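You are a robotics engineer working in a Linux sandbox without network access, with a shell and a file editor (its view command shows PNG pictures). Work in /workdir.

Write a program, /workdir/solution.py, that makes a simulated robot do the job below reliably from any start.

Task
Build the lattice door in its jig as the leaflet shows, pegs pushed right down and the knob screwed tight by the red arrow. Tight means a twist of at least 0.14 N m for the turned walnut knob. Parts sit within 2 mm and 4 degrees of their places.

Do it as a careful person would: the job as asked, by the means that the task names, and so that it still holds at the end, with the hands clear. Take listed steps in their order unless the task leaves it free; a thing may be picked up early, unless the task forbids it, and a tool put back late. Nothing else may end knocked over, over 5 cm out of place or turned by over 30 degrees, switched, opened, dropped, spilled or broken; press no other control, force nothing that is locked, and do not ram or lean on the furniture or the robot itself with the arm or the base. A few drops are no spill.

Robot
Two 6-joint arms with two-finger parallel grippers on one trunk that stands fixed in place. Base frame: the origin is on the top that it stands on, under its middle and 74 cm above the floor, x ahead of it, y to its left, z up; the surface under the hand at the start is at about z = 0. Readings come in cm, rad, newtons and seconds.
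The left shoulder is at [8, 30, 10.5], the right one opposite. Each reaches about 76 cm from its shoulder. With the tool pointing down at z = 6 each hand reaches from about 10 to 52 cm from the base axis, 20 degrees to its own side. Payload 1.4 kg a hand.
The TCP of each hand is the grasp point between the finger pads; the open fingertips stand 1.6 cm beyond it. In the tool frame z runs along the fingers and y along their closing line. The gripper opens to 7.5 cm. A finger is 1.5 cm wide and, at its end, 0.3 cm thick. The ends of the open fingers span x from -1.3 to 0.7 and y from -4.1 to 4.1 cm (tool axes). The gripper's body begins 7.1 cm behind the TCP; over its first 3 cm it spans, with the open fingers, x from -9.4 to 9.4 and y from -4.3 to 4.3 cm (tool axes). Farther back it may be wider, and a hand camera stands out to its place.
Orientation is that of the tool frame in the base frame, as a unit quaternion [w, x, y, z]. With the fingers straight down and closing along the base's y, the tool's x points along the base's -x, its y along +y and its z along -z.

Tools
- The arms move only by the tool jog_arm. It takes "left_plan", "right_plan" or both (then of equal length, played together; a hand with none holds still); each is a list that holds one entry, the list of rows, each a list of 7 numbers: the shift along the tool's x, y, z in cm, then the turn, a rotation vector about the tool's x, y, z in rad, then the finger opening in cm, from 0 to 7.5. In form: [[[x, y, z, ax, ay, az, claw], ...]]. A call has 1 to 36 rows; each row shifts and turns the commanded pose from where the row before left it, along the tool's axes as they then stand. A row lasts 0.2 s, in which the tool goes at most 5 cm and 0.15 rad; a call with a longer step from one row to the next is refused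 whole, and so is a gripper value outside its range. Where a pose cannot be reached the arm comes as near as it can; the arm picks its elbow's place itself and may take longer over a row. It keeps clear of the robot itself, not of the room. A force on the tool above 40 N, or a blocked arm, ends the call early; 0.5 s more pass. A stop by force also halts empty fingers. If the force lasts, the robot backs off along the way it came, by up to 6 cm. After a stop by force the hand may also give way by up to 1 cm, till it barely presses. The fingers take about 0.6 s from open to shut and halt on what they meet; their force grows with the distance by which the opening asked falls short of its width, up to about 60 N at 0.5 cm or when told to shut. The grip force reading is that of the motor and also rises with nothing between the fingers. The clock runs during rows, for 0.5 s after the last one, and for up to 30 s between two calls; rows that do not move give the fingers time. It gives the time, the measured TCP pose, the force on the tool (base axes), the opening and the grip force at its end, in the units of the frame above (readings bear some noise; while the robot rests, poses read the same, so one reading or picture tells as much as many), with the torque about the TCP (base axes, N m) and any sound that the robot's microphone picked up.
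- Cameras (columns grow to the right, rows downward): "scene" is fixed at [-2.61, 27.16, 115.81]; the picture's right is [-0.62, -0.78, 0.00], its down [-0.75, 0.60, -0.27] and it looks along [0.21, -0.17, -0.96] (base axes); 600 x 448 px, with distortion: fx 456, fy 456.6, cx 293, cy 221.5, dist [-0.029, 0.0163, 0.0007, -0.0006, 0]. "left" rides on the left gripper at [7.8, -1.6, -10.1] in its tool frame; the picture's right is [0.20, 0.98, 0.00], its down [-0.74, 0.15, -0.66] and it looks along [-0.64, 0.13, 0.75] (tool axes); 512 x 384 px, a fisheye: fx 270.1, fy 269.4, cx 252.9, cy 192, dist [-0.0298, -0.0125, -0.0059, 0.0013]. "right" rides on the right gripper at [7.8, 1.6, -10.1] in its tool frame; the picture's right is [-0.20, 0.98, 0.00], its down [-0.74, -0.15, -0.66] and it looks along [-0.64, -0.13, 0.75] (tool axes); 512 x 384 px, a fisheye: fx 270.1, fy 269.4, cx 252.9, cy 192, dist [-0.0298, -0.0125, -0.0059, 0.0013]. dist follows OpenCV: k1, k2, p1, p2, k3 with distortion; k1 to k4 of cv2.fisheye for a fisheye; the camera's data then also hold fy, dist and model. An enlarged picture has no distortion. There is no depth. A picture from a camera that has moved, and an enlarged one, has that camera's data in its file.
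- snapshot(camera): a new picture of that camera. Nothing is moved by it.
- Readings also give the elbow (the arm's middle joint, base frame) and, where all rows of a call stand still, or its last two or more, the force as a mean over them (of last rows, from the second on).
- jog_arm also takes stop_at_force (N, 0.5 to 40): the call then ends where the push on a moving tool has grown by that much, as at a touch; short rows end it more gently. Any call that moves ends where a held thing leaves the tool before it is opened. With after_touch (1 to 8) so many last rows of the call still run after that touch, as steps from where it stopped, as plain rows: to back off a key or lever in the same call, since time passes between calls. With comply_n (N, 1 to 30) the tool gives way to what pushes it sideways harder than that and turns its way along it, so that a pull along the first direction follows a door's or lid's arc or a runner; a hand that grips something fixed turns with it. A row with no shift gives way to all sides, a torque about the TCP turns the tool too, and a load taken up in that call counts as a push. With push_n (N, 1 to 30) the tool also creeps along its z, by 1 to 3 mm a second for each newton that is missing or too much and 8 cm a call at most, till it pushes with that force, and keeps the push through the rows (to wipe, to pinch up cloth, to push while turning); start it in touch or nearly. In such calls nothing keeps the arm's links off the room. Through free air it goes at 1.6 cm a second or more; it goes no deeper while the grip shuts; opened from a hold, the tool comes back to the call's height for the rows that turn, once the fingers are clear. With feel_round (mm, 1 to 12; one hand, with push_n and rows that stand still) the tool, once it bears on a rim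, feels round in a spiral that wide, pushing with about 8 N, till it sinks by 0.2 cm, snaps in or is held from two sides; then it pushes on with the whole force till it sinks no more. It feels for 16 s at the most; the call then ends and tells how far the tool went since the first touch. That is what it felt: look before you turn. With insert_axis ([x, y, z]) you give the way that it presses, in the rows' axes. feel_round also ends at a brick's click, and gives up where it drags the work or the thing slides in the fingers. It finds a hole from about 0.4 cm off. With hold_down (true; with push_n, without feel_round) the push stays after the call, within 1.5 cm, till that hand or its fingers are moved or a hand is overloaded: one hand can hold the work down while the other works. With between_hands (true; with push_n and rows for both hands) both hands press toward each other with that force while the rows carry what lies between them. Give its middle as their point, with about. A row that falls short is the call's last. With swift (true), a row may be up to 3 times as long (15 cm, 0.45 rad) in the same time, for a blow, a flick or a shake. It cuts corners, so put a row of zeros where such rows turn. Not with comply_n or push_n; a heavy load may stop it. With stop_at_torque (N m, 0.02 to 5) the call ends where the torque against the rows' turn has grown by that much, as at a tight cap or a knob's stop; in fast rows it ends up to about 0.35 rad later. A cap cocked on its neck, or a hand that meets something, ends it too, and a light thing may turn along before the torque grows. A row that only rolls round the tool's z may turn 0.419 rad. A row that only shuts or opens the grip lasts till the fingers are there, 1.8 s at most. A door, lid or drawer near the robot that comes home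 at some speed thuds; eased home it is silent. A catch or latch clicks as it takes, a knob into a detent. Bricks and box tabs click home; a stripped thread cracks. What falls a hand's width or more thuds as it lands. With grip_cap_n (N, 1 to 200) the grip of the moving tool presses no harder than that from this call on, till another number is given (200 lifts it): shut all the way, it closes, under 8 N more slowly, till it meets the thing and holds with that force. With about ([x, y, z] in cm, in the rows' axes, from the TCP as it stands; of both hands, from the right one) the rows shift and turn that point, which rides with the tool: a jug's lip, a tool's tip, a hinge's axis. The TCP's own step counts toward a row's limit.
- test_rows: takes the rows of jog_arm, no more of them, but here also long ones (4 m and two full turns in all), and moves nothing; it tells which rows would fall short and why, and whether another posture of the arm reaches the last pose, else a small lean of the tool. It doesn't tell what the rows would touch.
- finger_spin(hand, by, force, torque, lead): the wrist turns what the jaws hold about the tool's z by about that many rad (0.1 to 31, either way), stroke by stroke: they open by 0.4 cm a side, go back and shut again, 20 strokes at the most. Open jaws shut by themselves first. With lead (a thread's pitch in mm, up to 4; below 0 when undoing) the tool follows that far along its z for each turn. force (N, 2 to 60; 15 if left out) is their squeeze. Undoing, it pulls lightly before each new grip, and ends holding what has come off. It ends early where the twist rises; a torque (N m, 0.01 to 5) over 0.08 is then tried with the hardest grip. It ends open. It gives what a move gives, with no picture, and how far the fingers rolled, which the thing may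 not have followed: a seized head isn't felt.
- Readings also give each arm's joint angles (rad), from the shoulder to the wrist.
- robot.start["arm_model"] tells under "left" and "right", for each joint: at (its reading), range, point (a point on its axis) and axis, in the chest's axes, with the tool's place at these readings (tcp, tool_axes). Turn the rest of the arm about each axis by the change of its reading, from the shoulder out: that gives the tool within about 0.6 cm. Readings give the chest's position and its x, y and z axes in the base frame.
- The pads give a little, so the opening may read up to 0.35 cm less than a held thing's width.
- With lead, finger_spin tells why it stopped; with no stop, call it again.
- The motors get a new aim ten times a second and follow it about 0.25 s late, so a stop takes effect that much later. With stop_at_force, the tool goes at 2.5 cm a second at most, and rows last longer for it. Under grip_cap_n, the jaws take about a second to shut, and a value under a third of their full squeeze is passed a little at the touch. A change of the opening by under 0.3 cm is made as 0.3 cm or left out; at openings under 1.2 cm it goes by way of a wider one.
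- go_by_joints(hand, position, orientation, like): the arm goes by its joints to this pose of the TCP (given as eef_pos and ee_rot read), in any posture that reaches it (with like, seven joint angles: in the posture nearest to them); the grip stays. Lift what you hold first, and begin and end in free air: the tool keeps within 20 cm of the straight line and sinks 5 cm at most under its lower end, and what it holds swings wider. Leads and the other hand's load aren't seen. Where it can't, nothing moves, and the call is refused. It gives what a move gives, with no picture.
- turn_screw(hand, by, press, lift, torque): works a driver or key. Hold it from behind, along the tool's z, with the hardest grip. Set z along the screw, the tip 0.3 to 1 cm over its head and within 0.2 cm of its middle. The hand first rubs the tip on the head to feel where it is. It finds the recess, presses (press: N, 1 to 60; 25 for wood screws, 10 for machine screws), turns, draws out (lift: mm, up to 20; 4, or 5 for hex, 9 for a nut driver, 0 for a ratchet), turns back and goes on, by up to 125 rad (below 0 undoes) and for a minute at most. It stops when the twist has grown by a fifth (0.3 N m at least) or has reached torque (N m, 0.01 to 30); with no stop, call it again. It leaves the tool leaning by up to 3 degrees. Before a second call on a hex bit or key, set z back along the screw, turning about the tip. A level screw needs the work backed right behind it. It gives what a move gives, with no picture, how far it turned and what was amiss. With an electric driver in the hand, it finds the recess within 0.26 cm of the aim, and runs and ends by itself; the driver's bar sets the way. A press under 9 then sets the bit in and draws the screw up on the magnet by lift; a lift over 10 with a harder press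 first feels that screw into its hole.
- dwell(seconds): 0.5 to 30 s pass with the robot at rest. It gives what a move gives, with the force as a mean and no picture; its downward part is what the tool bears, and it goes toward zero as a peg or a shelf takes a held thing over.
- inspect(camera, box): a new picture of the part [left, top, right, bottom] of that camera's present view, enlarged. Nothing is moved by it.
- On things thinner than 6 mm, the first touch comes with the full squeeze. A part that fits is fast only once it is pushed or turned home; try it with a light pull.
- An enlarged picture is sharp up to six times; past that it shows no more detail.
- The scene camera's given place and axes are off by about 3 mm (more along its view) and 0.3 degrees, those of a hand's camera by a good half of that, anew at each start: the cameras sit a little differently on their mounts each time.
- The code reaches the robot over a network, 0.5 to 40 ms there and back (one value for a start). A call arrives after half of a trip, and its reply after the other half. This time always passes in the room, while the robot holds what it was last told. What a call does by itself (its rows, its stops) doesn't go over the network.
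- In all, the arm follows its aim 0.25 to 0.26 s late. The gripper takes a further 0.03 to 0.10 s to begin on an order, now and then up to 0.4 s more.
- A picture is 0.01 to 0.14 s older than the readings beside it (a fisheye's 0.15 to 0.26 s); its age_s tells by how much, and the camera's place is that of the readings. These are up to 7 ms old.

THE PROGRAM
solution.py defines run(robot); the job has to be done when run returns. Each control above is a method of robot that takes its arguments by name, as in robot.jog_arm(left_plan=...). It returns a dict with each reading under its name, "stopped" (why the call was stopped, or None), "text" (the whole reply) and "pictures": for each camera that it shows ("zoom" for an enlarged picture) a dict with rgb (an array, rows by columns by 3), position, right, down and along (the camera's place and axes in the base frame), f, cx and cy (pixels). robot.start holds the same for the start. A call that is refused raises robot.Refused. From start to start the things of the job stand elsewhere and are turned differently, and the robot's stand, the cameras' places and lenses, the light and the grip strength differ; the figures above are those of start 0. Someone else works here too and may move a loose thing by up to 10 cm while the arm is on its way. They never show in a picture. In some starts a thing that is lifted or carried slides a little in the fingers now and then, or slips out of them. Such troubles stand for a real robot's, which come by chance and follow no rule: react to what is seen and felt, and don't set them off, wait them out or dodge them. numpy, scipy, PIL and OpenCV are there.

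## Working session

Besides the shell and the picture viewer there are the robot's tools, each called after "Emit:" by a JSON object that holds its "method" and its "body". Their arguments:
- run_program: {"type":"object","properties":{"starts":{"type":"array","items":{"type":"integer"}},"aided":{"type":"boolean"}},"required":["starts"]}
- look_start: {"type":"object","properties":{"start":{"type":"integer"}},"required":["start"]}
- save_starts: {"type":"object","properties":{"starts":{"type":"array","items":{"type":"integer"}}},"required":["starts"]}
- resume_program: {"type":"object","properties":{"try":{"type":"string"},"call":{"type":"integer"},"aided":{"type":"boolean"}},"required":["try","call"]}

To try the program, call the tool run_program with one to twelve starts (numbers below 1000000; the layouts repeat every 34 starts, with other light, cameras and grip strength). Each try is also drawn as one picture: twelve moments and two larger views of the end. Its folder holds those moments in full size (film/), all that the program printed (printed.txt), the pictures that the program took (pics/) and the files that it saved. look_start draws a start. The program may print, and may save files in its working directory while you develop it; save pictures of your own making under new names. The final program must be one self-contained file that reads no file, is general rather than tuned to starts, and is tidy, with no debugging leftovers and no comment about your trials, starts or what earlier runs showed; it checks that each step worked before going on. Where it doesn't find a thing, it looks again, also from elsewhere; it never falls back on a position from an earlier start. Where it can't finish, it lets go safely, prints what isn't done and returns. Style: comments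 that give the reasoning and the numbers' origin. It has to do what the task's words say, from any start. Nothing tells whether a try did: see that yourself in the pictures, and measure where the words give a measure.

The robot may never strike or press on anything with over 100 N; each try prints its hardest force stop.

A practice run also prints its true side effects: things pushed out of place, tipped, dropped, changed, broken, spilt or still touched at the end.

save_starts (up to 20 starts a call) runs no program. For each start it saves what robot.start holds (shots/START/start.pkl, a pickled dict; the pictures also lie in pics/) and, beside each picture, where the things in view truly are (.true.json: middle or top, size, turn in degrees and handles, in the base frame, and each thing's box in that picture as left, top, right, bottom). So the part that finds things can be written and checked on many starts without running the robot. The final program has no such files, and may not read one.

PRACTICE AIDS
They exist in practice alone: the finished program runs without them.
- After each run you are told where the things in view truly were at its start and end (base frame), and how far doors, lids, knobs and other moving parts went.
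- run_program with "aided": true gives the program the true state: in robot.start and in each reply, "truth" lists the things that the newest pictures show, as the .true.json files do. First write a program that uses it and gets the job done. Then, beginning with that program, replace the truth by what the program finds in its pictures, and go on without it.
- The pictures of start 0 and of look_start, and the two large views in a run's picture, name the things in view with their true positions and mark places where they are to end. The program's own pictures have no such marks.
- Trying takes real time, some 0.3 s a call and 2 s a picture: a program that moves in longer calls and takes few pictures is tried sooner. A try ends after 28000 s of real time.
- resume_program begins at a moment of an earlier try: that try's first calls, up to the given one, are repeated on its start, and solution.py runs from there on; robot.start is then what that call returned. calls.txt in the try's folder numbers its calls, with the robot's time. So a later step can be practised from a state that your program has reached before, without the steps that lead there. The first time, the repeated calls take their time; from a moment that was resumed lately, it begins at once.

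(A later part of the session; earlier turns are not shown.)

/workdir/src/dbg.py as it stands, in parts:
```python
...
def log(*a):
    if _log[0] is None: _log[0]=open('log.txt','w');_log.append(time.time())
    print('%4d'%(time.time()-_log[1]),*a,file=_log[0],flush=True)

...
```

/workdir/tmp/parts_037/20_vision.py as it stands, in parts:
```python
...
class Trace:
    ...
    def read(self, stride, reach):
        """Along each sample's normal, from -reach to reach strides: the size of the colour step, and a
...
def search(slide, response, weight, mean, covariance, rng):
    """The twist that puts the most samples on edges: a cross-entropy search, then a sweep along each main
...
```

```bash
cd /workdir; cat parts/85_knob* parts/90_job*
```

```text
# ------------------------------------------------------------------------------------------------ the knob

# The knob is turned by the wrist, stroke by stroke. The pads slip on it at about 0.01 N m for each newton of grip,
# so a gentle grip cannot harm a thread that binds, and a firm one gives twice the 0.14 N m that is asked.
GENTLE, FIRM = 10, 26
TIGHT = 0.22  # the twist that has to be felt beyond that of the free knob, well clear of the reading's noise
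STARTED = 0.6  # how far the knob has to go down once its thread meets the stud's; a turn is 0.1 cm


def sweep(bench, arm, knob, where, hold):
    """The angles, in steps of 0.1 rad, between which the hand can be turned clockwise about the knob's axis."""
    room = bench.room(arm, knob)

    def free(angle):
        q = arm.reach(where @ turned(angle * Z) @ inv(hold), 0.15)
        return q is not None and room.clearance(arm.spheres(q, 5, False)) > 0.2 and arm.allowed(q)

    return [max(itertools.takewhile(free, way * 0.1 * np.arange(40)), key=abs, default=0.0) for way in (1, -1)]


def turn_about(arm, where, hold, angles, down=0.0):
    """Turn the hand about the knob's axis from one angle to another, pressing down. Returns the twist then felt."""
    angles = np.linspace(*angles, 1 + math.ceil(abs(angles[1] - angles[0]) / 0.13))
    arm.glide([where @ turned(angle * Z) @ inv(hold) for angle in angles], [(hold[:3, 3], -down * Z)] * len(angles))
    return arm.reply[arm.name + "_ft_torque"][2]


def start_thread(bench, arm, where, watched):
    """Set the knob on its stud, where it sinks 0.2 cm below the stud's top, and give it a first turn. From then
    on it must not be lifted, as the door would come along."""
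    entry = LEADS[KNOB].entry
    for attempt in range(6):
        guide = Guide(arm, where, 1, 1)
        for height in (1.2, 0.4):
            guide.steer(height=entry + height)
            align(bench, arm, watched)
        guide.state.update(height=entry + 0.25)
        arm.settle(guide.tool(**guide.state), 0.04, 6)
        guide.tell("above")  #DBG
        pushes = (1 + 0.4 * attempt) * np.array([(1, 0), (0, 1), (-1, 0), (0, -1), (0, 0)])
        guide.go((3, dict(height=STARTED)), (2, dict(down=2.5)), *[(2, dict(forth=a, aside=b)) for a, b in pushes])
        align(bench, arm, watched)
        guide.tell("seen")  #DBG
        if guide.height() < (entry + STARTED) / 2 and np.linalg.norm(guide.offset()) < 0.2:
            break
        guide.go((2, dict(down=0)), (4, dict(height=entry + 1.2)))
    else:
        raise Trouble("the knob does not go on its stud")
    bench.park(bench.other(arm))
    knob, hold, arm.load, arm.hold = Thing(KNOB, shifted(where, STARTED * Z)), arm.hold, None, None
    bench.loose.append(knob)
    arm.play(grip_cap_n=GENTLE)
    turn_about(arm, knob.pose, hold, (0, sweep(bench, arm, knob, knob.pose, hold)[1]), 2.5)
    let_go(arm, SPARES[0])


def knob_height(bench, arm, where, height):
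    """Learn where the hand is, and measure how high the knob stands over its place, if it shows there."""
    where = shifted(where, height * Z)
    views = close_ups(bench, arm, KNOB, where) + [bench.view(arm)]
    before = arm.tool  #DBG
    arm.locate(views, door(bench), [(KNOB.shape, where, 0.2)])
    fit = match(views[:1], [(KNOB.shape, where)], where, [0.04, 0.04, 0.15, 0.003, 0.003, 1e-4], bench.bodies(-0.02))
    log("  knob %.2f %d" % (fit.score, fit.support), (fit.motion @ where - where)[:3, 3] + height * Z, "arm", (arm.tool - before)[:3, 3])  #DBG
    dump("knob", views[0], fit)  #DBG
    return height + (fit.motion @ where - where)[2, 3] if fit.sound else None


def screw_home(bench, slot, knob):
    """Run the knob down its stud with a gentle grip, and once it is seen to be down, turn it with a firm one till
    the twist has been felt three times. The twist swings as the pads slip, so it is read every 0.25 rad."""
    where, ways = slot_pose(bench, slot), ways_to_fit(bench, slot, knob)
    if not ways:
        raise Trouble("there is no room to turn the knob")
    _, arm, grip, *_ = ways[bench.setbacks // 2 % len(ways)]
    bench.park(bench.other(arm))
    hold = inv(stance(arm, bench.room(arm, knob, parked=True), KNOB, where, grip, SPARES[1])) @ where
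    first, last = sweep(bench, arm, knob, where, hold)
    log("  sweep", arm.name, first, last)  #DBG
    bench.travel(arm, shifted(where @ turned(first * Z) @ inv(hold), HOVER * Z), 5)
    bench.loose.remove(knob)
    bench.hints.append(knob.place)
    height, free, felt, firm = np.clip(knob.place[2] - where[2, 3], 0, STARTED), [], 0, FIRM
    for _ in range(round(90 / max(first - last, 1))):  # over twice the turns that it takes
        height = knob_height(bench, arm, where, height)
        if height is None:
            raise Trouble("the knob is not on its stud")
        here = shifted(where, max(height, 0) * Z)
        arm.steer(here @ turned(first * Z) @ inv(hold))
        arm.settle(here @ turned(first * Z) @ inv(hold), 0.06, 3)
        arm.play(opening=0, grip_cap_n=GENTLE if height > 0.1 else firm)
        if abs(arm.width - 2 * KNOB.half[0] + 0.1) > 0.3:
            raise Trouble("the fingers did not get the knob")
        if height > 0.1:
            free.append(turn_about(arm, here, hold, (first, last), 2))
            log("  free", free[-1], arm.width, arm.reply[arm.name + "_finger_force"])  #DBG
        else:
            angles = np.linspace(first, last, 1 + math.ceil((first - last) / 0.25))
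            twists = (turn_about(arm, here, hold, pair, 1) - np.median(free or 0.05) for pair in zip(angles, angles[1:]))
            twists = (log("  twist %.2f" % t, arm.reply[arm.name + "_finger_force"]) or t for t in twists)  #DBG
            felt += len(list(itertools.islice((twist for twist in twists if twist > TIGHT), 3 - felt)))
            firm += 6 * (height < 0.04)
        arm.play(opening=5)
        if felt == 3:
            arm.rise(HOVER)
            confirm(bench, arm, slot)
            return bench.hints.pop()
        turn_about(arm, here, hold, (last, first))
    raise Trouble("the knob does not come tight")


# ------------------------------------------------------------------------------------------------- the job

def on_jig(bench, thing):
    places = apply(inv(bench.jig) @ thing.pose, thing.kind.spheres[:, :3])
    return np.any(np.all(np.abs(places[:, :2]) < (STOP_X, STOP_Y), axis=1))


def choose(bench, slots):
    """The best carry toward one of these slots, with its part and its slot. What lies on the jig is in the way,
    so it goes first."""
    kind, first = slots[0].kind, bench.setbacks // 3 % len(slots)
    strays = [thing for thing in bench.loose if on_jig(bench, thing)]
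    for thing in (thing for thing in strays if thing.kind is not kind):
        carry = by_way_of_mat(bench, thing, thing.kind.rest_of(thing.pose), ways_to_take(bench, thing), any_way(bench, thing.kind), 4)
        if carry:
            return carry, thing, None
    things = [thing for thing in bench.loose if thing.kind is kind]
    for some in [[thing] for thing in things if thing in strays and len(things) > 1] + [things]:
        for effort, slot in itertools.product((1, 4), slots[first:] + slots[:first]):
            best = plan(bench, some, slot, effort)
            if best:
                return *best, slot
    bench.loose = [thing for thing in bench.loose if thing.kind.material != kind.material]
    survey(bench)
    raise Trouble(f"no {kind.name} was to be had")


def advance(bench, slots):
    """Bring a part one carry nearer to one of these slots, or screw the knob home if it stands on its stud."""
    for thing in bench.loose:
        if thing.kind is slots[0].kind is KNOB and gap(thing.pose, slot_pose(bench, slots[0]))[0] < 1.1 and thing.pose[2, 2] > 0.95:
            return screw_home(bench, slots[0], thing)
    (_, arm, grip, spare, target, relay), thing, slot = choose(bench, slots)
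    log("CARRY", thing.kind.name, arm.name, "cost %.1f" % _, face(thing), thing.place, None if target is None else target[:3, 3], "RELAY" * bool(relay), "spare", spare, "resort" * all(grip is not g for g in thing.kind.grips), "cant" * bool(grip.after))  #DBG
    take(bench, arm, thing, grip, spare)
    grip = grip.after or grip
    if relay:
        hand_over(bench, arm, grip, *relay)
        arm, grip = bench.other(arm), relay[1]
    if target is None:
        insert(bench, arm, slot, grip)
    else:
        set_down(bench, arm, grip, target)


def places_aside(bench, arm):
    """Grips and poses with which the held part can go down on the mat, as near to upright as its hold allows."""
    thing, room = Thing(arm.load, arm.tool @ arm.hold), bench.room(arm, parked=True)
    for rest in sorted(thing.kind.rests, key=thing.kind.turns_left):
        grip = Grip(0, inv(rest) @ pose(0.4 * Z) @ rest @ inv(arm.hold), arm.width)  # the tips may stick out below it
        for where in itertools.islice(free_places(bench, thing, rest, [arm], 2), 400 * suits(thing.kind, rest, grip)):
            if stance(arm, room, thing.kind, where, grip, SPARES[0]) is not None:
                yield grip, where


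def put_aside(bench, arm, tries):
    """Put the held part down, to be looked at and taken anew: on the mat, or if that fails, right where it is."""
    choices = list(itertools.islice(places_aside(bench, arm), 1 + 5 * tries)) if tries < 3 else []
    if choices:
        set_down(bench, arm, *choices[-1])
        bench.hints.append(bench.loose.pop().place)
    else:
        spheres = carried(arm.tool @ arm.hold, arm.load.spheres)
        drop = (spheres[:, 2] - spheres[:, 3] - bench.room(arm).heights(spheres[:, :3])).min()
        bench.hints.append(arm.tool[:3, 3])
        arm.move(shifted(arm.tool, -max(drop, 0) * Z), 0.5)
        let_go(arm, SPARES[1])


def clear_hands(bench, tries):
    """After trouble: draw both hands out, the empty one first, and put down what is held."""
    for arm in sorted(bench.arms, key=lambda arm: bool(arm.load)):
        arm.took(arm.robot.dwell(seconds=0.5))
        if arm.load and arm.width < 0.15:
            bench.hints.append(arm.tool[:3, 3])
            arm.load = arm.hold = None
        if not arm.load and arm.opening == 0:
            arm.play(opening=arm.width + SPARES[1], rest=2)
        if arm.tool[2, 3] < 8 or gap(arm.tool, bench.other(arm).tool)[0] < 6 and not arm.load:
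            arm.rise(HOVER + 1)
    for arm in bench.arms:
        if arm.load:
            put_aside(bench, arm, tries)


def persist(bench, action, *arguments, tries=4):
    """Do something, and after any trouble, clear the hands and do it anew."""
    failures = 0  # to clear the hands
    for attempt in range(tries):
        try:
            if attempt:
                failures += 1
                clear_hands(bench, failures - 1)
                failures = 0
            return action(bench, *arguments)
        except (Trouble, bench.robot.Refused) as trouble:
            log("TROUBLE", trouble)  #DBG
            bench.setbacks += 1
            if attempt == tries - 1:
                raise


def open_slots(bench):
    """What is left of the leaflet's first step that is not done."""
    return next(filter(None, ([slot for slot in step if slot not in bench.placed] for step in STEPS)), [])


def fit_one(bench):
    """Fill one more slot. A part may need a few carries, to be turned over or brought nearer."""
    for _ in range(10):
        VIEWS.clear()  #DBG
        while bench.hints:
            look_round(bench, bench.hints.pop())
        slots = open_slots(bench)
        if slots:
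            advance(bench, slots)
        if not slots or slots != open_slots(bench):
            return
    raise Trouble(f"the {slots[0].kind.name} does not get to its place")


def build(bench):
    """Work through the leaflet: 17 parts, and a few more rounds for any that come out again."""
    for _ in range(24):
        if not open_slots(bench):
            return
        if open_slots(bench) in STEPS: checkpoint(bench, open_slots(bench)[0].kind.name)  #DBG
        bench.setbacks = 0
        persist(bench, fit_one, tries=12)
    raise Trouble("parts come out again and again")


def withdraw(bench):
    clear_hands(bench, 0)
    for arm in bench.arms:
        bench.park(arm)


def run(robot):
    robot = Counted(robot)  #DBG
    bench = Bench(robot)
    try:
        first = persist(bench, find_jig, tries=2)
        for arm in (first, bench.other(first)):
            persist(bench, set_up, arm)
        while bench.surveys < 3 and max(lacking(bench).values()) > 0:
            persist(bench, survey)
        save("scan.pkl", views=[pack(v) for v in VIEWS], scan=bench.scan, jig=bench.jig, tray=bench.tray, leaflet=bench.leaflet)  #DBG
        build(bench)
        print("The door is built.")
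    except (Trouble, robot.Refused) as trouble:
        left = collections.Counter(slot.kind.name for step in STEPS for slot in step if slot not in bench.placed)
        print(f"Stopped, as {trouble}. Not fitted:", ", ".join(f"{count} x {name}" for name, count in left.items()))
    try:
        persist(bench, withdraw, tries=6)
    except (Trouble, robot.Refused) as trouble:
        print(f"The arms are not parked, as {trouble}.")
```

```bash
cd /workdir; for s in 15 22 7 11 6; do echo "== $s"; grep -E "TROUBLE|SHORT|STOP|OBJECTION" runs/038_start$s/log.txt | cut -c1-210 | head -24; done
```

```text
== 15
1302 TROUBLE the fingers met something beside the short bar
1688 TROUBLE no short bar was to be had
1770 TROUBLE no short bar was to be had
1819 TROUBLE no short bar was to be had
1879 TROUBLE no short bar was to be had
1892 TROUBLE the fingers met something beside the short bar
1982 TROUBLE no short bar was to be had
2033 TROUBLE no short bar was to be had
2044 TROUBLE the fingers met something beside the short bar
2116 TROUBLE no short bar was to be had
2532 TROUBLE the brace is not to be seen in the fingers
2629 TROUBLE the knob is not where it was
== 22
  24   OBJECTION 2 left hand would fall short: row 23, 25, 27, 28, 30, 31, 32, 33, 34, 35, 36 (row 23: the arm would meet the robot's body; short by 0.3 cm and 0.052 rad
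  25   OBJECTION 3 left hand would fall short: row 20, 22, 23, 25, 27, 28, 29, 30, 31, 32, 33, 34, 35, 36 (row 20: the arm would meet the robot's body; short by 0.3 cm a
  25   OBJECTION 3 left hand would fall short: row 19, 20, 21, 22, 23, 24, 25, 26, 27, 28, 29, 30, 31, 32, 33, 34, 35, 36 (row 19: the arm would meet the robot's body; s
  26   OBJECTION 4 left hand would fall short: row 19, 20, 21, 22, 23, 24, 25, 26, 27, 28, 29, 30, 31, 32, 33, 34, 35, 36 (row 19: the arm would meet the robot's body; s
  26   OBJECTION 4 left hand would fall short: row 19, 20, 21, 22, 23, 24, 25, 26, 27, 28, 29, 30, 31, 32, 33, 34, 35, 36 (row 19: the arm would meet the robot's body; s
  26   OBJECTION 3 left hand would fall short: row 31, 32, 33, 34, 35, 36 (row 31: the arm would meet the robot's body; short by 1.4 cm and 0.105 rad; another posture of
1018 TROUBLE the peg is not where it was
1048 TROUBLE the peg is not where it was
1069 TROUBLE the peg is not where it was
1090 TROUBLE the peg is not where it was
1109 TROUBLE the peg is not where it was
1130 TROUBLE the peg is not where it was
1152 TROUBLE the fingers met something beside the peg
1290 TROUBLE the peg is not where it was
1443 TROUBLE the fingers met something beside the long bar
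1467 TROUBLE the fingers met something beside the long bar
1488 TROUBLE the fingers met something beside the long bar
1512 TROUBLE the fingers met something beside the long bar
1536 TROUBLE the fingers met something beside the long bar
2116 TROUBLE the brace is not where it was
2352 TROUBLE the brace is not where it was
2548   SHORT right [ 1.135 -0.512  2.451  1.113 -0.03   0.855] : row 3 (row 3: the arm would meet the robot's body; short by 0.5 cm and 0.0 rad)
2549   SHORT right [ 1.136 -0.512  2.451  1.112 -0.03   0.854] : row 1 (row 1: the arm would meet the robot's body; short by 0.5 cm and 0.0 rad)
2549   SHORT right [ 1.136 -0.512  2.451  1.112 -0.03   0.854] : row 1 (row 1: the arm would meet the robot's body; short by 0.5 cm and 0.0 rad)
== 7
1212 TROUBLE no long bar was to be had
1904   SHORT right [-0.227 -0.687  2.537  0.931 -0.174 -0.648] : row 3 (row 3: the arm would meet the robot's body; short by 0.6 cm and 0.017 rad)
1905   SHORT right [-0.227 -0.687  2.537  0.931 -0.174 -0.648] : row 1 (row 1: the arm would meet the robot's body; short by 0.5 cm and 0.0 rad)
1905   SHORT right [-0.227 -0.687  2.537  0.931 -0.174 -0.648] : row 1 (row 1: the arm would meet the robot's body; short by 0.5 cm and 0.0 rad)
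1905 TROUBLE the fingers met something beside the brace
2051   SHORT right [ 0.09  -0.272  2.431  0.905  0.152 -0.34 ] : row 3 (row 3: the arm would meet the robot's body; short by 0.4 cm and 0.035 rad)
2051   SHORT right [ 0.09  -0.272  2.431  0.905  0.152 -0.34 ] : row 1 (row 1: the arm would meet the robot's body; short by 0.4 cm and 0.017 rad)
2051 TROUBLE the fingers met something beside the brace
2112   SHORT right [ 0.096 -0.275  2.428  0.911  0.152 -0.329] : row 1 (row 1: the arm would meet the robot's body; short by 0.5 cm and 0.0 rad)
2112 TROUBLE the fingers met something beside the brace
2141   SHORT right [ 0.095 -0.268  2.431  0.902  0.152 -0.334] : row 1 (row 1: the arm would meet the robot's body; short by 0.4 cm and 0.0 rad)
2141 TROUBLE the fingers met something beside the brace
2166   SHORT right [ 0.089 -0.282  2.432  0.905  0.142 -0.346] : row 3 (row 3: the arm would meet the robot's body; short by 0.3 cm and 0.035 rad)
2167   SHORT right [ 0.089 -0.283  2.432  0.905  0.142 -0.346] : row 1 (row 1: the arm would meet the robot's body; short by 0.4 cm and 0.017 rad)
2167 TROUBLE the fingers met something beside the brace
2190   SHORT right [ 0.091 -0.282  2.429  0.912  0.145 -0.338] : row 3 (row 3: the arm would meet the robot's body; short by 0.3 cm and 0.035 rad)
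2191   SHORT right [ 0.091 -0.282  2.429  0.912  0.145 -0.338] : row 1 (row 1: the arm would meet the robot's body; short by 0.5 cm and 0.017 rad)
2191 TROUBLE the fingers met something beside the brace
2227   SHORT right [ 0.096 -0.278  2.424  0.921  0.15  -0.334] : row 3 (row 3: the arm would meet the robot's body; short by 0.3 cm and 0.035 rad)
2227   SHORT right [ 0.096 -0.278  2.424  0.921  0.15  -0.334] : row 1 (row 1: the arm would meet the robot's body; short by 0.5 cm and 0.035 rad)
2227 TROUBLE the fingers met something beside the brace
== 11
 533 TROUBLE the plain stile is not where it was
1112 TROUBLE the rail does not go in
1469 TROUBLE the peg is not home
1888 TROUBLE the fingers met something beside the short bar
== 6
 502 TROUBLE the plain stile is not where it was
1013   STOP right stopped in row 6 (right hand): the held thing left the tool; the commanded pose is now the measured one
1013 TROUBLE the right arm was stopped: stopped in row 6 (right hand): the held thing left the tool; the commanded pose is now the measured one
1679 TROUBLE the fingers met something beside the brace
1697 TROUBLE the fingers met something beside the brace
```

```bash
cd /workdir; sed -n '/^1[2-9][0-9][0-9]/p;/^2[01][0-9][0-9]/p' runs/038_start15/log.txt | grep -vE "^ *[0-9]+ +(above|seen|\[|align|side|hold|refit|bearings|round|review|attempt|watched|grasp|width)" | cut -c1-230 | head -80
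```

```text
1226 CARRY long bar left cost 0.1 +z [18.728  0.252  0.6  ] None  spare 2.0  
1232   sight 0.77 556 [-0.497 -0.125  0.052  0.321  0.348 -0.1  ] arm [-0.01   0.03  -0.322] ends (np.True_, array([0.87, 0.66]), array([17, 56]))
1235   sight 0.77 567 [ 0.033 -0.006  0.001  0.126  0.173 -0.088] arm [-0.004 -0.028 -0.005] ends (np.True_, array([0.92, 0.85]), array([19, 49]))
1288 CHECKPOINT 1822 short bar
1290 CARRY short bar left cost 1.3 +z [38.308  6.077  1.147] None  spare 2.0  
1295   sight 0.56 460 [ 0.007 -0.906 -0.496 31.294  0.754 -9.017] arm [ 0.023 -0.031 -0.324] ends (np.True_, array([0.24, 0.38]), array([ 18, 103]))
1299   sight 0.52 454 [ 0.057 -0.095  0.053 22.828  0.125 -0.685] arm [ 0.065 -0.122 -0.117] ends (np.True_, array([0.21, 0.19]), array([19, 94]))
1302   miss [ 0.356 -0.223  2.213] [-0.284  0.437 -0.684  0.017  0.017  0.017]
1302 TROUBLE the fingers met something beside the short bar
1315 id [38.191  7.238  0.6  ] 2 [('short', '-y', 1559, (571, 988, 0.0, 0.0)), ('short', '-y', 1554, (991, 564, 0.0, 0.0)), ('short', '+y', 1355, (495, 863, 0.1, 0.1)), ('short', '+y', 1351, (861, 494, 0.1, 0.0))] []
1327 id [46.939 17.014  0.6  ] 3 [('short', '+z', 227, (30, 301, 0.7, 0.6)), ('short', '+y', 75, (57, 77, 0.4, 1.8))] []
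1330 CARRY short bar right cost 1.8 +z [ 48.924 -27.991   0.6  ] [18.677 -0.075  0.6  ]  spare 2.0  
1335   sight 0.85 291 [-0.043 -0.176 -0.132  1.34   0.036  0.636] arm [-0.01  -0.008  0.168] ends (np.True_, array([0.61, 0.74]), array([16, 35]))
1338   sight 0.90 295 [ 0.023  0.006 -0.12   4.87  -1.944  0.236] arm [ 0.004 -0.018  0.028] ends (np.False_, array([0.8 , 0.05]), array([19, 38]))
1338   slid [(0.87, np.float64(-1.41)), (0.87, np.float64(-1.17)), (0.91, np.float64(0.23)), (0.9, np.float64(1.5))]
1351   set down [ 0.158  0.081  0.517 -0.128 -0.196 -0.007]
1435 CARRY short bar left cost 0.4 +z [18.596  0.083  0.6  ] None  spare 2.0  
1440   sight 0.81 403 [-0.596 -0.093  0.075  0.247  0.177 -0.404] arm [-0.007  0.034 -0.166] ends (np.True_, array([0.46, 0.84]), array([17, 43]))
1443   sight 0.79 424 [-0.     0.032  0.031 -0.01   0.29  -0.07 ] arm [ 0.025  0.    -0.065] ends (np.True_, array([0.42, 0.94]), array([19, 48]))
1499 CARRY short bar right cost 1.8 +z [ 33.8   -13.291   1.5  ] [18.677 -0.075  0.6  ]  spare 2.0  
1506   sight 0.44 430 [-0.072 -0.04  -0.077 -0.257  0.167  0.34 ] arm [ 0.001 -0.005  0.076] ends (np.True_, array([0.24, 0.64]), array([16, 41]))
1509   sight 0.48 349 [ 0.22   0.051 -0.08  -0.098  0.102 -0.184] arm [0.033 0.169 0.081] ends (np.False_, array([0.29, 0.02]), array([19, 49]))
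1510   slid [(0.42, np.float64(-0.34)), (0.38, np.float64(1.04))]
1522   set down [ 0.146  0.041  0.25   0.173 -0.18  -0.074]
1548 CARRY short bar left cost 0.3 +z [18.635  0.071  0.6  ] None  spare 2.0  
1554   sight 0.76 405 [-0.447 -0.083  0.063  0.074 -0.008 -0.521] arm [-0.006  0.026 -0.075] ends (np.False_, array([0.41, 0.02]), array([17, 43]))
1555   slid [(0.8, np.float64(-0.19)), (0.8, np.float64(-0.18))]
1558   sight 0.80 418 [-0.024  0.04   0.057  0.008  0.302 -0.089] arm [ 0.031  0.02  -0.114] ends (np.True_, array([0.49, 0.94]), array([20, 48]))
1662 tray [0.45, 0.22] [ -0.471 -31.513   0.002  -0.088  -0.021   0.093]
1678 id [27.596  4.959  1.06 ] 2 [('short', '-y', 835, (545, 301, 0.1, 0.1)), ('short', '+y', 725, (483, 281, 0.3, 0.1)), ('short', '-z', 348, (344, 128, 0.7, 0.4)), ('short', '+z', 317, (366, 179, 0.9, 0.6))] []
1688 id [21.763 32.378  1.8  ] 3 [] []
1688 TROUBLE no short bar was to be had
1725 tray [0.51, 0.18] [ -0.472 -31.514   0.019   0.056   0.292   0.102]
1744 id [23.055 -1.105  1.213] 3 [] []
1755 id [38.165  7.292  0.6  ] 2 [('short', '-y', 1535, (977, 559, 0.0, 0.0)), ('short', '-y', 1530, (558, 973, 0.0, 0.0)), ('short', '+y', 1335, (855, 484, 0.1, 0.0)), ('short', '+y', 1330, (482, 852, 0.1, 0.1))] []
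1770 id [21.846 22.978  1.447] 3 [] []
1770 TROUBLE no short bar was to be had
1800   SYNC left False [ 0.327 -0.125 -0.624  0.202  0.007 -0.062]
1805 tray [0.47, 0.21] [ -0.474 -31.511  -0.028  -0.006   0.031   0.115]
1819 id [38.264  7.296  0.6  ] 2 [('short', '-y', 1520, (991, 529, 0.0, 0.0)), ('short', '-y', 1508, (528, 980, 0.0, 0.0)), ('short', '+y', 1336, (870, 472, 0.1, 0.1)), ('short', '+y', 1328, (468, 864, 0.1, 0.1))] []
1819 TROUBLE no short bar was to be had
1852 tray [0.45, 0.23] [ -0.477 -31.513  -0.006  -0.092  -0.02    0.114]
1867 id [27.696  4.959  1.065] 2 [('short', '-y', 854, (558, 312, 0.2, 0.1)), ('short', '-y', 847, (304, 558, 0.2, 0.1)), ('short', '+y', 753, (488, 279, 0.2, 0.1)), ('short', '+y', 734, (282, 488, 0.3, 0.3))] []
1879 id [21.787 29.778  1.8  ] 3 [] []
1879 TROUBLE no short bar was to be had
1882 CARRY short bar right cost 14.9 -y [38.2    7.162  0.25 ] [18.677 -0.075  0.6  ] RELAY spare 0.55 resort 
1888   sight 0.76 211 [ 0.427  0.026  0.234 -0.184 -0.403 -0.404] arm [-0.02  -0.014  0.081] ends (np.True_, array([0.91, 0.  ]), array([304,   0]))
1891   sight 0.62 217 [-0.162 -0.056 -0.013  0.332  0.391  0.549] arm [ 0.087  0.019 -0.167] ends (np.True_, array([0.75, 0.81]), array([389,   5]))
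1892   miss [0.003 0.191 1.205] [ 0.085 -0.362 -0.652 -0.013  0.013 -0.003]
1892 TROUBLE the fingers met something beside the short bar
1905 id [38.101  7.225  0.6  ] 2 [('short', '-y', 1552, (565, 987, 0.0, 0.0)), ('short', '-y', 1539, (987, 553, 0.0, 0.0)), ('short', '+y', 1358, (864, 496, 0.1, 0.0)), ('short', '+y', 1343, (500, 846, 0.1, 0.1))] []
1942 tray [0.51, 0.18] [ -0.479 -31.514   0.014   0.057   0.175   0.124]
1962 id [23.045 -0.704  1.152] 3 [] []
1971 id [38.166  7.265  0.6  ] 2 [('short', '-y', 1468, (965, 504, 0.0, 0.0)), ('short', '-y', 1463, (512, 952, 0.0, 0.0)), ('short', '+y', 1295, (848, 451, 0.1, 0.1)), ('short', '+y', 1294, (447, 851, 0.1, 0.1))] []
1982 id [21.836 22.878  1.378] 3 [] []
1982 TROUBLE no short bar was to be had
2016 tray [0.47, 0.21] [ -0.48  -31.514  -0.021   0.022   0.04    0.136]
2033 id [28.249  8.082  0.62 ] 2 [('short', '-y', 645, (529, 127, 0.2, 0.1)), ('short', '-y', 601, (79, 533, 0.2, 0.1)), ('short', '+z', 539, (235, 341, 0.3, 0.3)), ('short', '+y', 507, (465, 54, 0.2, 0.1))] []
2033 TROUBLE no short bar was to be had
2036 CARRY short bar right cost 14.4 -y [38.18   7.145  0.25 ] [18.677 -0.075  0.6  ] RELAY spare 0.55 resort 
2040   sight 0.76 229 [ 0.535  0.039  0.224 -0.216 -0.422 -0.533] arm [-0.025 -0.014  0.129] ends (np.True_, array([0.86, 0.  ]), array([291,   0]))
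2043   sight 0.47 240 [ 0.123  0.008 -0.06   0.016  0.117  0.05 ] arm [-0.09   0.043 -0.008] ends (np.True_, array([0.47, 0.74]), array([361,   5]))
2044   miss [-0.28   0.246  1.558] [ 0.388 -0.393 -0.676 -0.012  0.002 -0.012]
2044 TROUBLE the fingers met something beside the short bar
2059 id [38.081  7.27   0.6  ] 2 [('short', '-y', 1542, (986, 559, 0.1, 0.0)), ('short', '-y', 1526, (558, 971, 0.1, 0.0)), ('short', '+y', 1343, (494, 857, 0.1, 0.1)), ('short', '+y', 1341, (860, 491, 0.1, 0.0))] []
2091 tray [0.45, 0.23] [ -0.48  -31.516  -0.015  -0.063   0.016   0.137]
2107 id [27.696  4.96   1.06 ] 2 [('short', '-y', 841, (554, 305, 0.2, 0.1)), ('short', '-y', 838, (307, 546, 0.2, 0.1)), ('short', '+y', 754, (278, 487, 0.1, 0.1)), ('short', '+y', 749, (483, 277, 0.1, 0.1))] []
2116 id [21.766 31.478  1.742] 3 [] []
2116 TROUBLE no short bar was to be had
2118 CARRY short bar right cost 17.4 -y [38.185  7.162  0.25 ] [18.677 -0.075  0.6  ] RELAY spare 0.55 resort 
2123   sight 0.73 226 [ 0.429  0.033  0.212 -0.161 -0.357 -0.427] arm [-0.019 -0.013  0.105] ends (np.True_, array([0.73, 0.  ]), array([292,   0]))
2126   sight 0.53 201 [ 0.103  0.001 -0.016 -0.115  0.029 -0.033] arm [-0.074  0.007 -0.023] ends (np.True_, array([0.58, 0.61]), array([362,   3]))
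2140   sight 0.81 230 [ 0.285  0.483 -0.009  0.332  2.791 -0.62 ] arm [-0.002  0.027 -0.131] ends (np.True_, array([0.95, 0.73]), array([ 3, 49]))
2143   sight 0.68 373 [-0.035 -0.127  0.023  0.071 -0.167  0.189] arm [ 0.021 -0.087  0.03 ] ends (np.True_, array([0.9 , 0.77]), array([20, 48]))
2157   set down [ 0.009 -0.006  0.385 -0.124  0.229 -0.321]
2193 CARRY short bar left cost 1.0 +z [18.683 -0.066  0.6  ] None  spare 2.0  
2196   sight 0.79 424 [ 0.105 -0.082  0.083  0.116  0.248  0.061] arm [-0.005 -0.006 -0.202] ends (np.True_, array([0.62, 0.8 ]), array([18, 58]))
2199   sight 0.79 442 [-0.007  0.026  0.016 -0.009  0.151 -0.078] arm [ 0.02   0.006 -0.028] ends (np.True_, array([0.44, 0.83]), array([19, 67]))
```

```bash
cd /workdir; grep -E "CARRY|TROUBLE|miss \[|sight|  miss" runs/038_start7/log.txt | sed -n '/^1[89][0-9][0-9]/p;/^2[0-9][0-9][0-9]/p' | cut -c1-200 | head -50; cat src/t25.py; cat src/stub.py | head -80
```

```text
1838 CARRY brace left cost 0.3 +z [19.368  1.842  0.6  ] None  spare 2.0  
1841   sight 0.35 107 [-0.573 -0.027  0.045 -0.003 -0.023 -0.296] arm [-0.003  0.032 -0.128] ends (np.True_, array([0.64, 0.33]), array([65, 66]))
1843   sight 0.36 120 [-0.019  0.001  0.016  0.014 -0.022  0.143] arm [-0.     0.02  -0.028] ends (np.True_, array([0.63, 0.42]), array([66, 68]))
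1845   grasp miss [-0.03   0.032 -0.015 -0.038 -0.044 -0.056] sag [-0.27   0.167 -0.206] 0.0
1900 CARRY brace right cost 1.4 +z [ 22.284 -32.346   1.043] None  spare 2.0  
1903   sight 0.74 90 [ 0.216 -0.104 -0.144 -5.243 -0.083 -1.045] arm [-0.012 -0.001  0.026] ends (np.True_, array([0.66, 0.92]), array([66, 58]))
1904   sight 0.62 90 [-0.001  0.034  0.009  0.361 -0.135  0.091] arm [ 0.012 -0.026 -0.001] ends (np.True_, array([0.66, 0.87]), array([72, 62]))
1905   miss [-0.175  0.222  3.329] [0. 0. 0. 0. 0. 0.]
1905 TROUBLE the fingers met something beside the brace
1925 CARRY brace right cost 2.1 +z [ 19.439 -38.457   0.6  ] [19.507  1.668  0.6  ]  spare 2.0  
1927   sight 0.49 79 [ 0.07   0.168 -0.037  0.209 -0.151  0.308] arm [ 0.011 -0.001  0.114] ends (np.True_, array([0.73, 0.61]), array([58, 48]))
1928   sight 0.47 105 [-0.008  0.011  0.002 -0.012  0.02  -0.013] arm [ 0.004  0.011 -0.005] ends (np.True_, array([0.69, 0.44]), array([62, 53]))
1930   grasp miss [-0.105  0.012  0.02   0.1   -0.12  -0.033] sag [-0.154  0.242  0.029] 0.0
1985 CARRY brace left cost 0.5 +z [19.502  1.711  0.6  ] None  spare 2.0  
1990   sight 0.35 120 [-0.547 -0.092  0.03   0.064  0.105 -0.653] arm [-0.006  0.03  -0.115] ends (np.True_, array([0.69, 0.49]), array([66, 66]))
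1991   sight 0.38 120 [ 0.007  0.006  0.026 -0.068  0.041  0.311] arm [ 0.003  0.    -0.051] ends (np.True_, array([0.57, 0.39]), array([66, 68]))
1992   grasp miss [ 0.01  -0.01  -0.028  0.062 -0.021  0.051] sag [-0.118 -0.071 -0.101] 0.0
2045 CARRY brace right cost 2.4 +z [ 22.37  -32.403   1.043] [19.507  1.668  0.6  ]  spare 2.0  
2049   sight 0.74 75 [ 0.223 -0.069 -0.19  -5.069 -0.607  0.537] arm [-0.013 -0.003  0.04 ] ends (np.True_, array([0.48, 0.94]), array([38, 48]))
2050   sight 0.72 71 [ 0.085 -0.051 -0.123 -5.721 -0.704 -0.037] arm [-0.087 -0.     0.023] ends (np.True_, array([0.66, 0.95]), array([47, 26]))
2051   miss [-0.185 -0.025  1.24 ] [-0.001  0.013  0.006 -0.     0.     0.   ]
2051 TROUBLE the fingers met something beside the brace
2106 CARRY brace right cost 2.9 +z [ 22.337 -32.398   1.043] [19.507  1.668  0.6  ]  spare 2.0  
2109   sight 0.74 74 [ 0.213 -0.047 -0.151 -4.683 -0.784  0.547] arm [-0.012 -0.003  0.03 ] ends (np.True_, array([0.37, 0.93]), array([35, 47]))
2111   sight 0.72 70 [ 0.087 -0.073 -0.108 -6.683 -0.921 -0.095] arm [-0.094  0.014  0.018] ends (np.True_, array([0.67, 0.94]), array([44, 26]))
2112   miss [-0.157  0.103  1.308] [ 0.033 -0.002 -0.174 -0.005 -0.005 -0.003]
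2112 TROUBLE the fingers met something beside the brace
2136 CARRY brace right cost 3.1 +z [ 22.327 -32.402   1.043] [19.507  1.668  0.6  ]  spare 2.0  
2139   sight 0.76 74 [ 0.245 -0.025 -0.172 -4.421 -0.643  0.564] arm [-0.013 -0.005  0.036] ends (np.True_, array([0.46, 0.94]), array([36, 47]))
2140   sight 0.72 70 [ 0.054 -0.077 -0.097 -5.826 -1.019 -0.109] arm [-0.073  0.031  0.018] ends (np.True_, array([0.67, 0.95]), array([43, 26]))
2141   miss [-0.075  0.093  1.132] [-0.012  0.019 -0.148 -0.005 -0.005 -0.003]
2141 TROUBLE the fingers met something beside the brace
2161 CARRY brace right cost 3.6 +z [ 22.336 -32.426   1.043] [19.507  1.668  0.6  ]  spare 2.0  
2165   sight 0.73 74 [ 0.183  0.008 -0.197 -4.438 -1.026  0.736] arm [-0.009 -0.006  0.044] ends (np.True_, array([0.4 , 0.92]), array([35, 46]))
2166   sight 0.73 70 [ 0.107 -0.083 -0.122 -6.268 -1.05  -0.178] arm [-0.114  0.013  0.021] ends (np.True_, array([0.66, 0.95]), array([43, 26]))
2167   miss [-0.121  0.095  1.333] [ 0.003 -0.    -0.003 -0.001 -0.001  0.   ]
2167 TROUBLE the fingers met something beside the brace
2185 CARRY brace right cost 4.1 +z [ 22.313 -32.409   1.043] [19.507  1.668  0.6  ]  spare 2.0  
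2188   sight 0.74 74 [ 0.189 -0.057 -0.169 -4.812 -1.08   0.76 ] arm [-0.011 -0.002  0.035] ends (np.True_, array([0.43, 0.94]), array([36, 47]))
2190   sight 0.73 71 [ 0.118 -0.065 -0.134 -6.285 -0.503 -0.371] arm [-0.114 -0.006  0.023] ends (np.True_, array([0.66, 0.95]), array([47, 26]))
2191   miss [-0.23   0.104  1.412] [ 0.005 -0.003 -0.012 -0.001  0.    -0.   ]
2191 TROUBLE the fingers met something beside the brace
2222 CARRY brace right cost 4.3 +z [ 22.308 -32.462   1.043] [19.507  1.668  0.6  ]  spare 2.0  
2225   sight 0.77 74 [ 0.283 -0.02  -0.225 -5.599 -1.003  0.394] arm [-0.015 -0.007  0.048] ends (np.True_, array([0.62, 0.95]), array([36, 47]))
2226   sight 0.72 71 [ 0.056 -0.066 -0.052 -6.032 -0.675 -0.031] arm [-0.065  0.026  0.004] ends (np.True_, array([0.67, 0.93]), array([47, 26]))
2227   miss [-0.25   0.119  1.48 ] [ 0.004  0.004 -0.012 -0.001 -0.     0.   ]
2227 TROUBLE the fingers met something beside the brace
2244 CARRY brace right cost 4.7 +z [ 22.328 -32.439   1.043] [19.507  1.668  0.6  ]  spare 2.0  
2246   sight 0.73 78 [ 0.129 -0.033 -0.128 -4.508  0.207  0.198] arm [-0.007 -0.002  0.027] ends (np.True_, array([0.21, 0.94]), array([45, 56]))
2247   sight 0.56 78 [ 0.069  0.014  0.053 -0.025 -0.622  0.214] arm [-0.039 -0.034 -0.021] ends (np.True_, array([0.43, 0.84]), array([45, 57]))
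exec(open('/workdir/src/stub.py').read())
S.log=lambda *a:None
NAME={'studded cherry stile':STUDDED,'plain cherry stile':PLAIN,'cherry door rail':RAIL,'long lattice bar':LONG,'short lattice bar':SHORT,'pointed walnut brace':BRACE,'walnut peg':PEG}
L=pickle.load(open('tmp/layouts.pkl','rb'))
def layout(s):
    b=blank(L[s]['y0']);b.jig=pose((34.1,L[s]['y0'],0));b.tray=b.jig@pose((-.6,-31.6,0));b.leaflet=(b.jig@pose((23,2,0),rot(0.52*Y))@pose((7.7,0,15)),(8,22,16))
    for a in b.arms: a.play([forward(a.base,b.home(a))[0]])
    g=Room(b.fixtures(False))
    for t in L[s]['things']:
        k=NAME[t['name']];c=np.array(t['centre'])-.4*Z*(k is STUDDED);yaw=math.radians(t['yaw']);q=round(t['tilt']/90)
        if k is PEG: w=pose(c,rot(yaw*Z)@rot(q*math.pi/2*Y))
        else: w=rest_on(g,c,yaw,k,turned(q*math.pi/2*X));w[2,3]=c[2]
        b.loose.append(Thing(k,w));b.loose[-1].t=t
    return b
def simulate(b,s):
    out=[]
    for step in STEPS:
        for slot in step:
            for n in range(4):
                th=[t for t in b.loose if t.kind is slot.kind];o=()
                if not th: break
                t0=time.time()
                for e in (1,4):
                    o=plan(b,th,slot,e)
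                    if o: break
                if not o:
                    out.append('\n    NONE %s %s'%(slot.kind.name,[(np.round(t.place,1).tolist(),round(math.degrees(heading(axis_frame(t.kind,t.pose)[:3,0]))),face(t),len(ways_to_take(b,t))) for t in th]));b.loose.remove(th[0]);break
                c,t=o
                out.append('%s%s%.1f%s%s%s'%(slot.kind.name[0],c.arm.name[0].upper(),c.cost,'' if c.target is None else 'H' if c.relay else '>','!'*(e>1),'n'*SPARES.index(c.spare)+('' if any(c.grip is g for g in t.kind.grips) else '[%s %.0f,%.0f]'%('cant' if c.grip.after else 'end',*t.place[:2])))+('(%ds)'%(time.time()-t0) if time.time()-t0>5 else ''))
                if c.target is None: b.loose.remove(t);break
                t.pose=c.target
            b.placed[slot]=Thing(slot.kind,b.jig@slot.pose)
    print(s,'y%d'%b.jig[1,3],' '.join(o for o in out if not re.fullmatch(r'.[LR][012]\.\d>?',o)),flush=True)
import re
if __name__=='__main__':
    for s in map(int,sys.argv[1:]): simulate(layout(s),s)
import sys,pickle,time,json,glob
sys.path.insert(0,'/workdir')
import solution as S
from solution import *
S.log=lambda *a:None
class Rb:
    Refused=KeyError
    def test_rows(s,**k): return dict(text='every row is in reach')
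    def __init__(s,n): s.start=pickle.load(open(f'/workdir/shots/{n}/start.pkl','rb'))
def play(self,aims=(),opening=None,rest=1,**k):
    if opening is not None: self.opening=opening
    self.width=self.opening if not self.load else self.width
    aims=list(aims)
    if aims: self.aim=aims[-1];self.note(self.aim)
Arm.play=play
def blank(y0,n=0):
    b=Bench(Rb(n));b.jig=pose((34,y0,0));b.tray=pose((33,y0-30,0))
    b.leaflet=(pose((60,y0+5,0),rot(0.52*Y))@pose((7.7,0,15)),(8,22,16))
    for a in b.arms: a.errors[:]=0;a.play([forward(a.base,b.home(a))[0]])
    return b
```

```bash
cd /workdir; cat > src/s40.py <<'E'
import re,glob,collections,numpy as np
D=collections.defaultdict(list)
for f in glob.glob('runs/03[78]_*/log.txt'):
    L=open(f).read().splitlines();kind=None
    for i,l in enumerate(L):
        m=re.search(r'CARRY (.*?) (left|right)',l)
        if m: kind=m.group(1)
        if ' above ' in l and kind!='knob':
            z=float(re.search(r'\[(.*?)\]',L[i+1]).group(1).split()[2]) if 'far' in L[i+1] else None
            j=i+1
            while j<len(L) and not re.search('attempt|review|TROUBLE',L[j]): j+=1
            ok=j<len(L) and 'review' in L[j]
            if z is not None: D[kind].append((z,ok))
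for k,v in D.items():
    v.sort();print(k,len(v),' '.join('%.1f%s'%(z,'' if ok else '!') for z,ok in v[::max(1,len(v)//25)]),'| fails',[z for z,ok in v if not ok])
E
python3 src/s40.py
```

```text
studded stile 24 -1.5 -1.0 -0.8 -0.7 -0.6 -0.6 -0.5 -0.4 -0.4 -0.3 -0.3 -0.3 -0.3 -0.2 -0.1 -0.1 0.1 0.2 0.2 0.2 0.3 0.4 0.5 0.5 | fails []
plain stile 24 -1.0 -1.0 -0.9 -0.9 -0.8 -0.8 -0.7 -0.7 -0.6 -0.6 -0.6 -0.5 -0.4 -0.3 -0.2 -0.1 0.1 0.1 0.2 0.2 0.2 0.4 0.4 1.3 | fails []
rail 54 -1.2 -0.8 -0.7 -0.6 -0.6 -0.6 -0.5 -0.5 -0.4 -0.4 -0.3 -0.2 -0.2 -0.2 -0.1 -0.0 -0.0 -0.0 0.1 0.2 0.3! 0.3 0.9 2.2! 2.9 3.7 4.2 | fails [-0.1, 0.3, 0.3, 1.3, 2.2, 2.5]
peg 129 11.1! 12.9 13.2! 13.5 13.7 13.8 14.1! 14.1 14.3 14.4 14.5 14.6! 14.7 14.7 14.8 14.9! 14.9 14.9 15.0 15.1 15.2 15.3 15.6 15.8 16.0 16.4 | fails [11.1, 12.4, 13.2, 13.5, 13.5, 13.6, 13.8, 14.0, 14.1, 14.1, 14.2, 14.2, 14.4, 14.5, 14.5, 14.6, 14.8, 14.8, 14.8, 14.9, 14.9, 14.9, 14.9, 14.9, 15.0, 15.3, 15.3, 15.6, 15.8, 15.8, 16.0, 16.1, 16.1, 16.7]
long bar 45 7.0! 7.2 7.4 7.5 7.7 7.8 7.9 7.9 7.9 8.0 8.0 8.0 8.1 8.1 8.1 8.2 8.4 8.4 8.5 8.6 8.6 8.7 8.7 8.7 8.8 8.9 9.0 9.4 9.6! 10.0 10.1 10.1 10.1 10.3 10.3 10.5 10.5 10.5 10.5 10.7 10.8 10.8 10.8 10.9 11.3 | fails [7.0, 9.6]
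short bar 63 6.1! 7.2 7.3 7.4 7.5 7.6 7.6 7.8 7.8 7.9 8.1 8.3 8.4 8.4 8.6 8.7 9.2 9.5 9.8 9.9 10.1 10.2 10.2 10.4! 10.4 10.5 10.5 10.7 10.8 11.1 11.1 11.4 | fails [6.1, 10.4]
brace 80 6.5 6.8 7.5 7.7 7.9 8.0 8.0 8.2 8.2 8.3 8.4 8.4 8.5 8.6 8.7 8.7 8.9 8.9 9.0 9.0 9.1 9.1 9.1 9.1 9.7 9.9 11.0 | fails []
```

```bash
cd /workdir; cat > src/s41.py <<'E'
import re,glob,collections,numpy as np,sys
for f in sorted(glob.glob('runs/%s_*/log.txt'%sys.argv[1])):
    L=open(f).read().splitlines();kind=None
    for i,l in enumerate(L):
        m=re.search(r'CARRY (.*?) (left|right)',l)
        if m: kind=m.group(1)
        if ' above ' in l and kind=='peg':
            j=i+1
            while j<len(L) and not re.search('attempt|review|TROUBLE',L[j]): j+=1
            ok=j<len(L) and 'review' in L[j]
            if not ok:
                print(f[5:16],l[:4],' | '.join(('S' if 'seen' in x else '')+' '.join(re.search(r'\[(.*?)\]',x).group(1).split()) for x in L[i:j] if 'far' in x))
E
python3 src/s41.py 038
```

```text
(no output)
```

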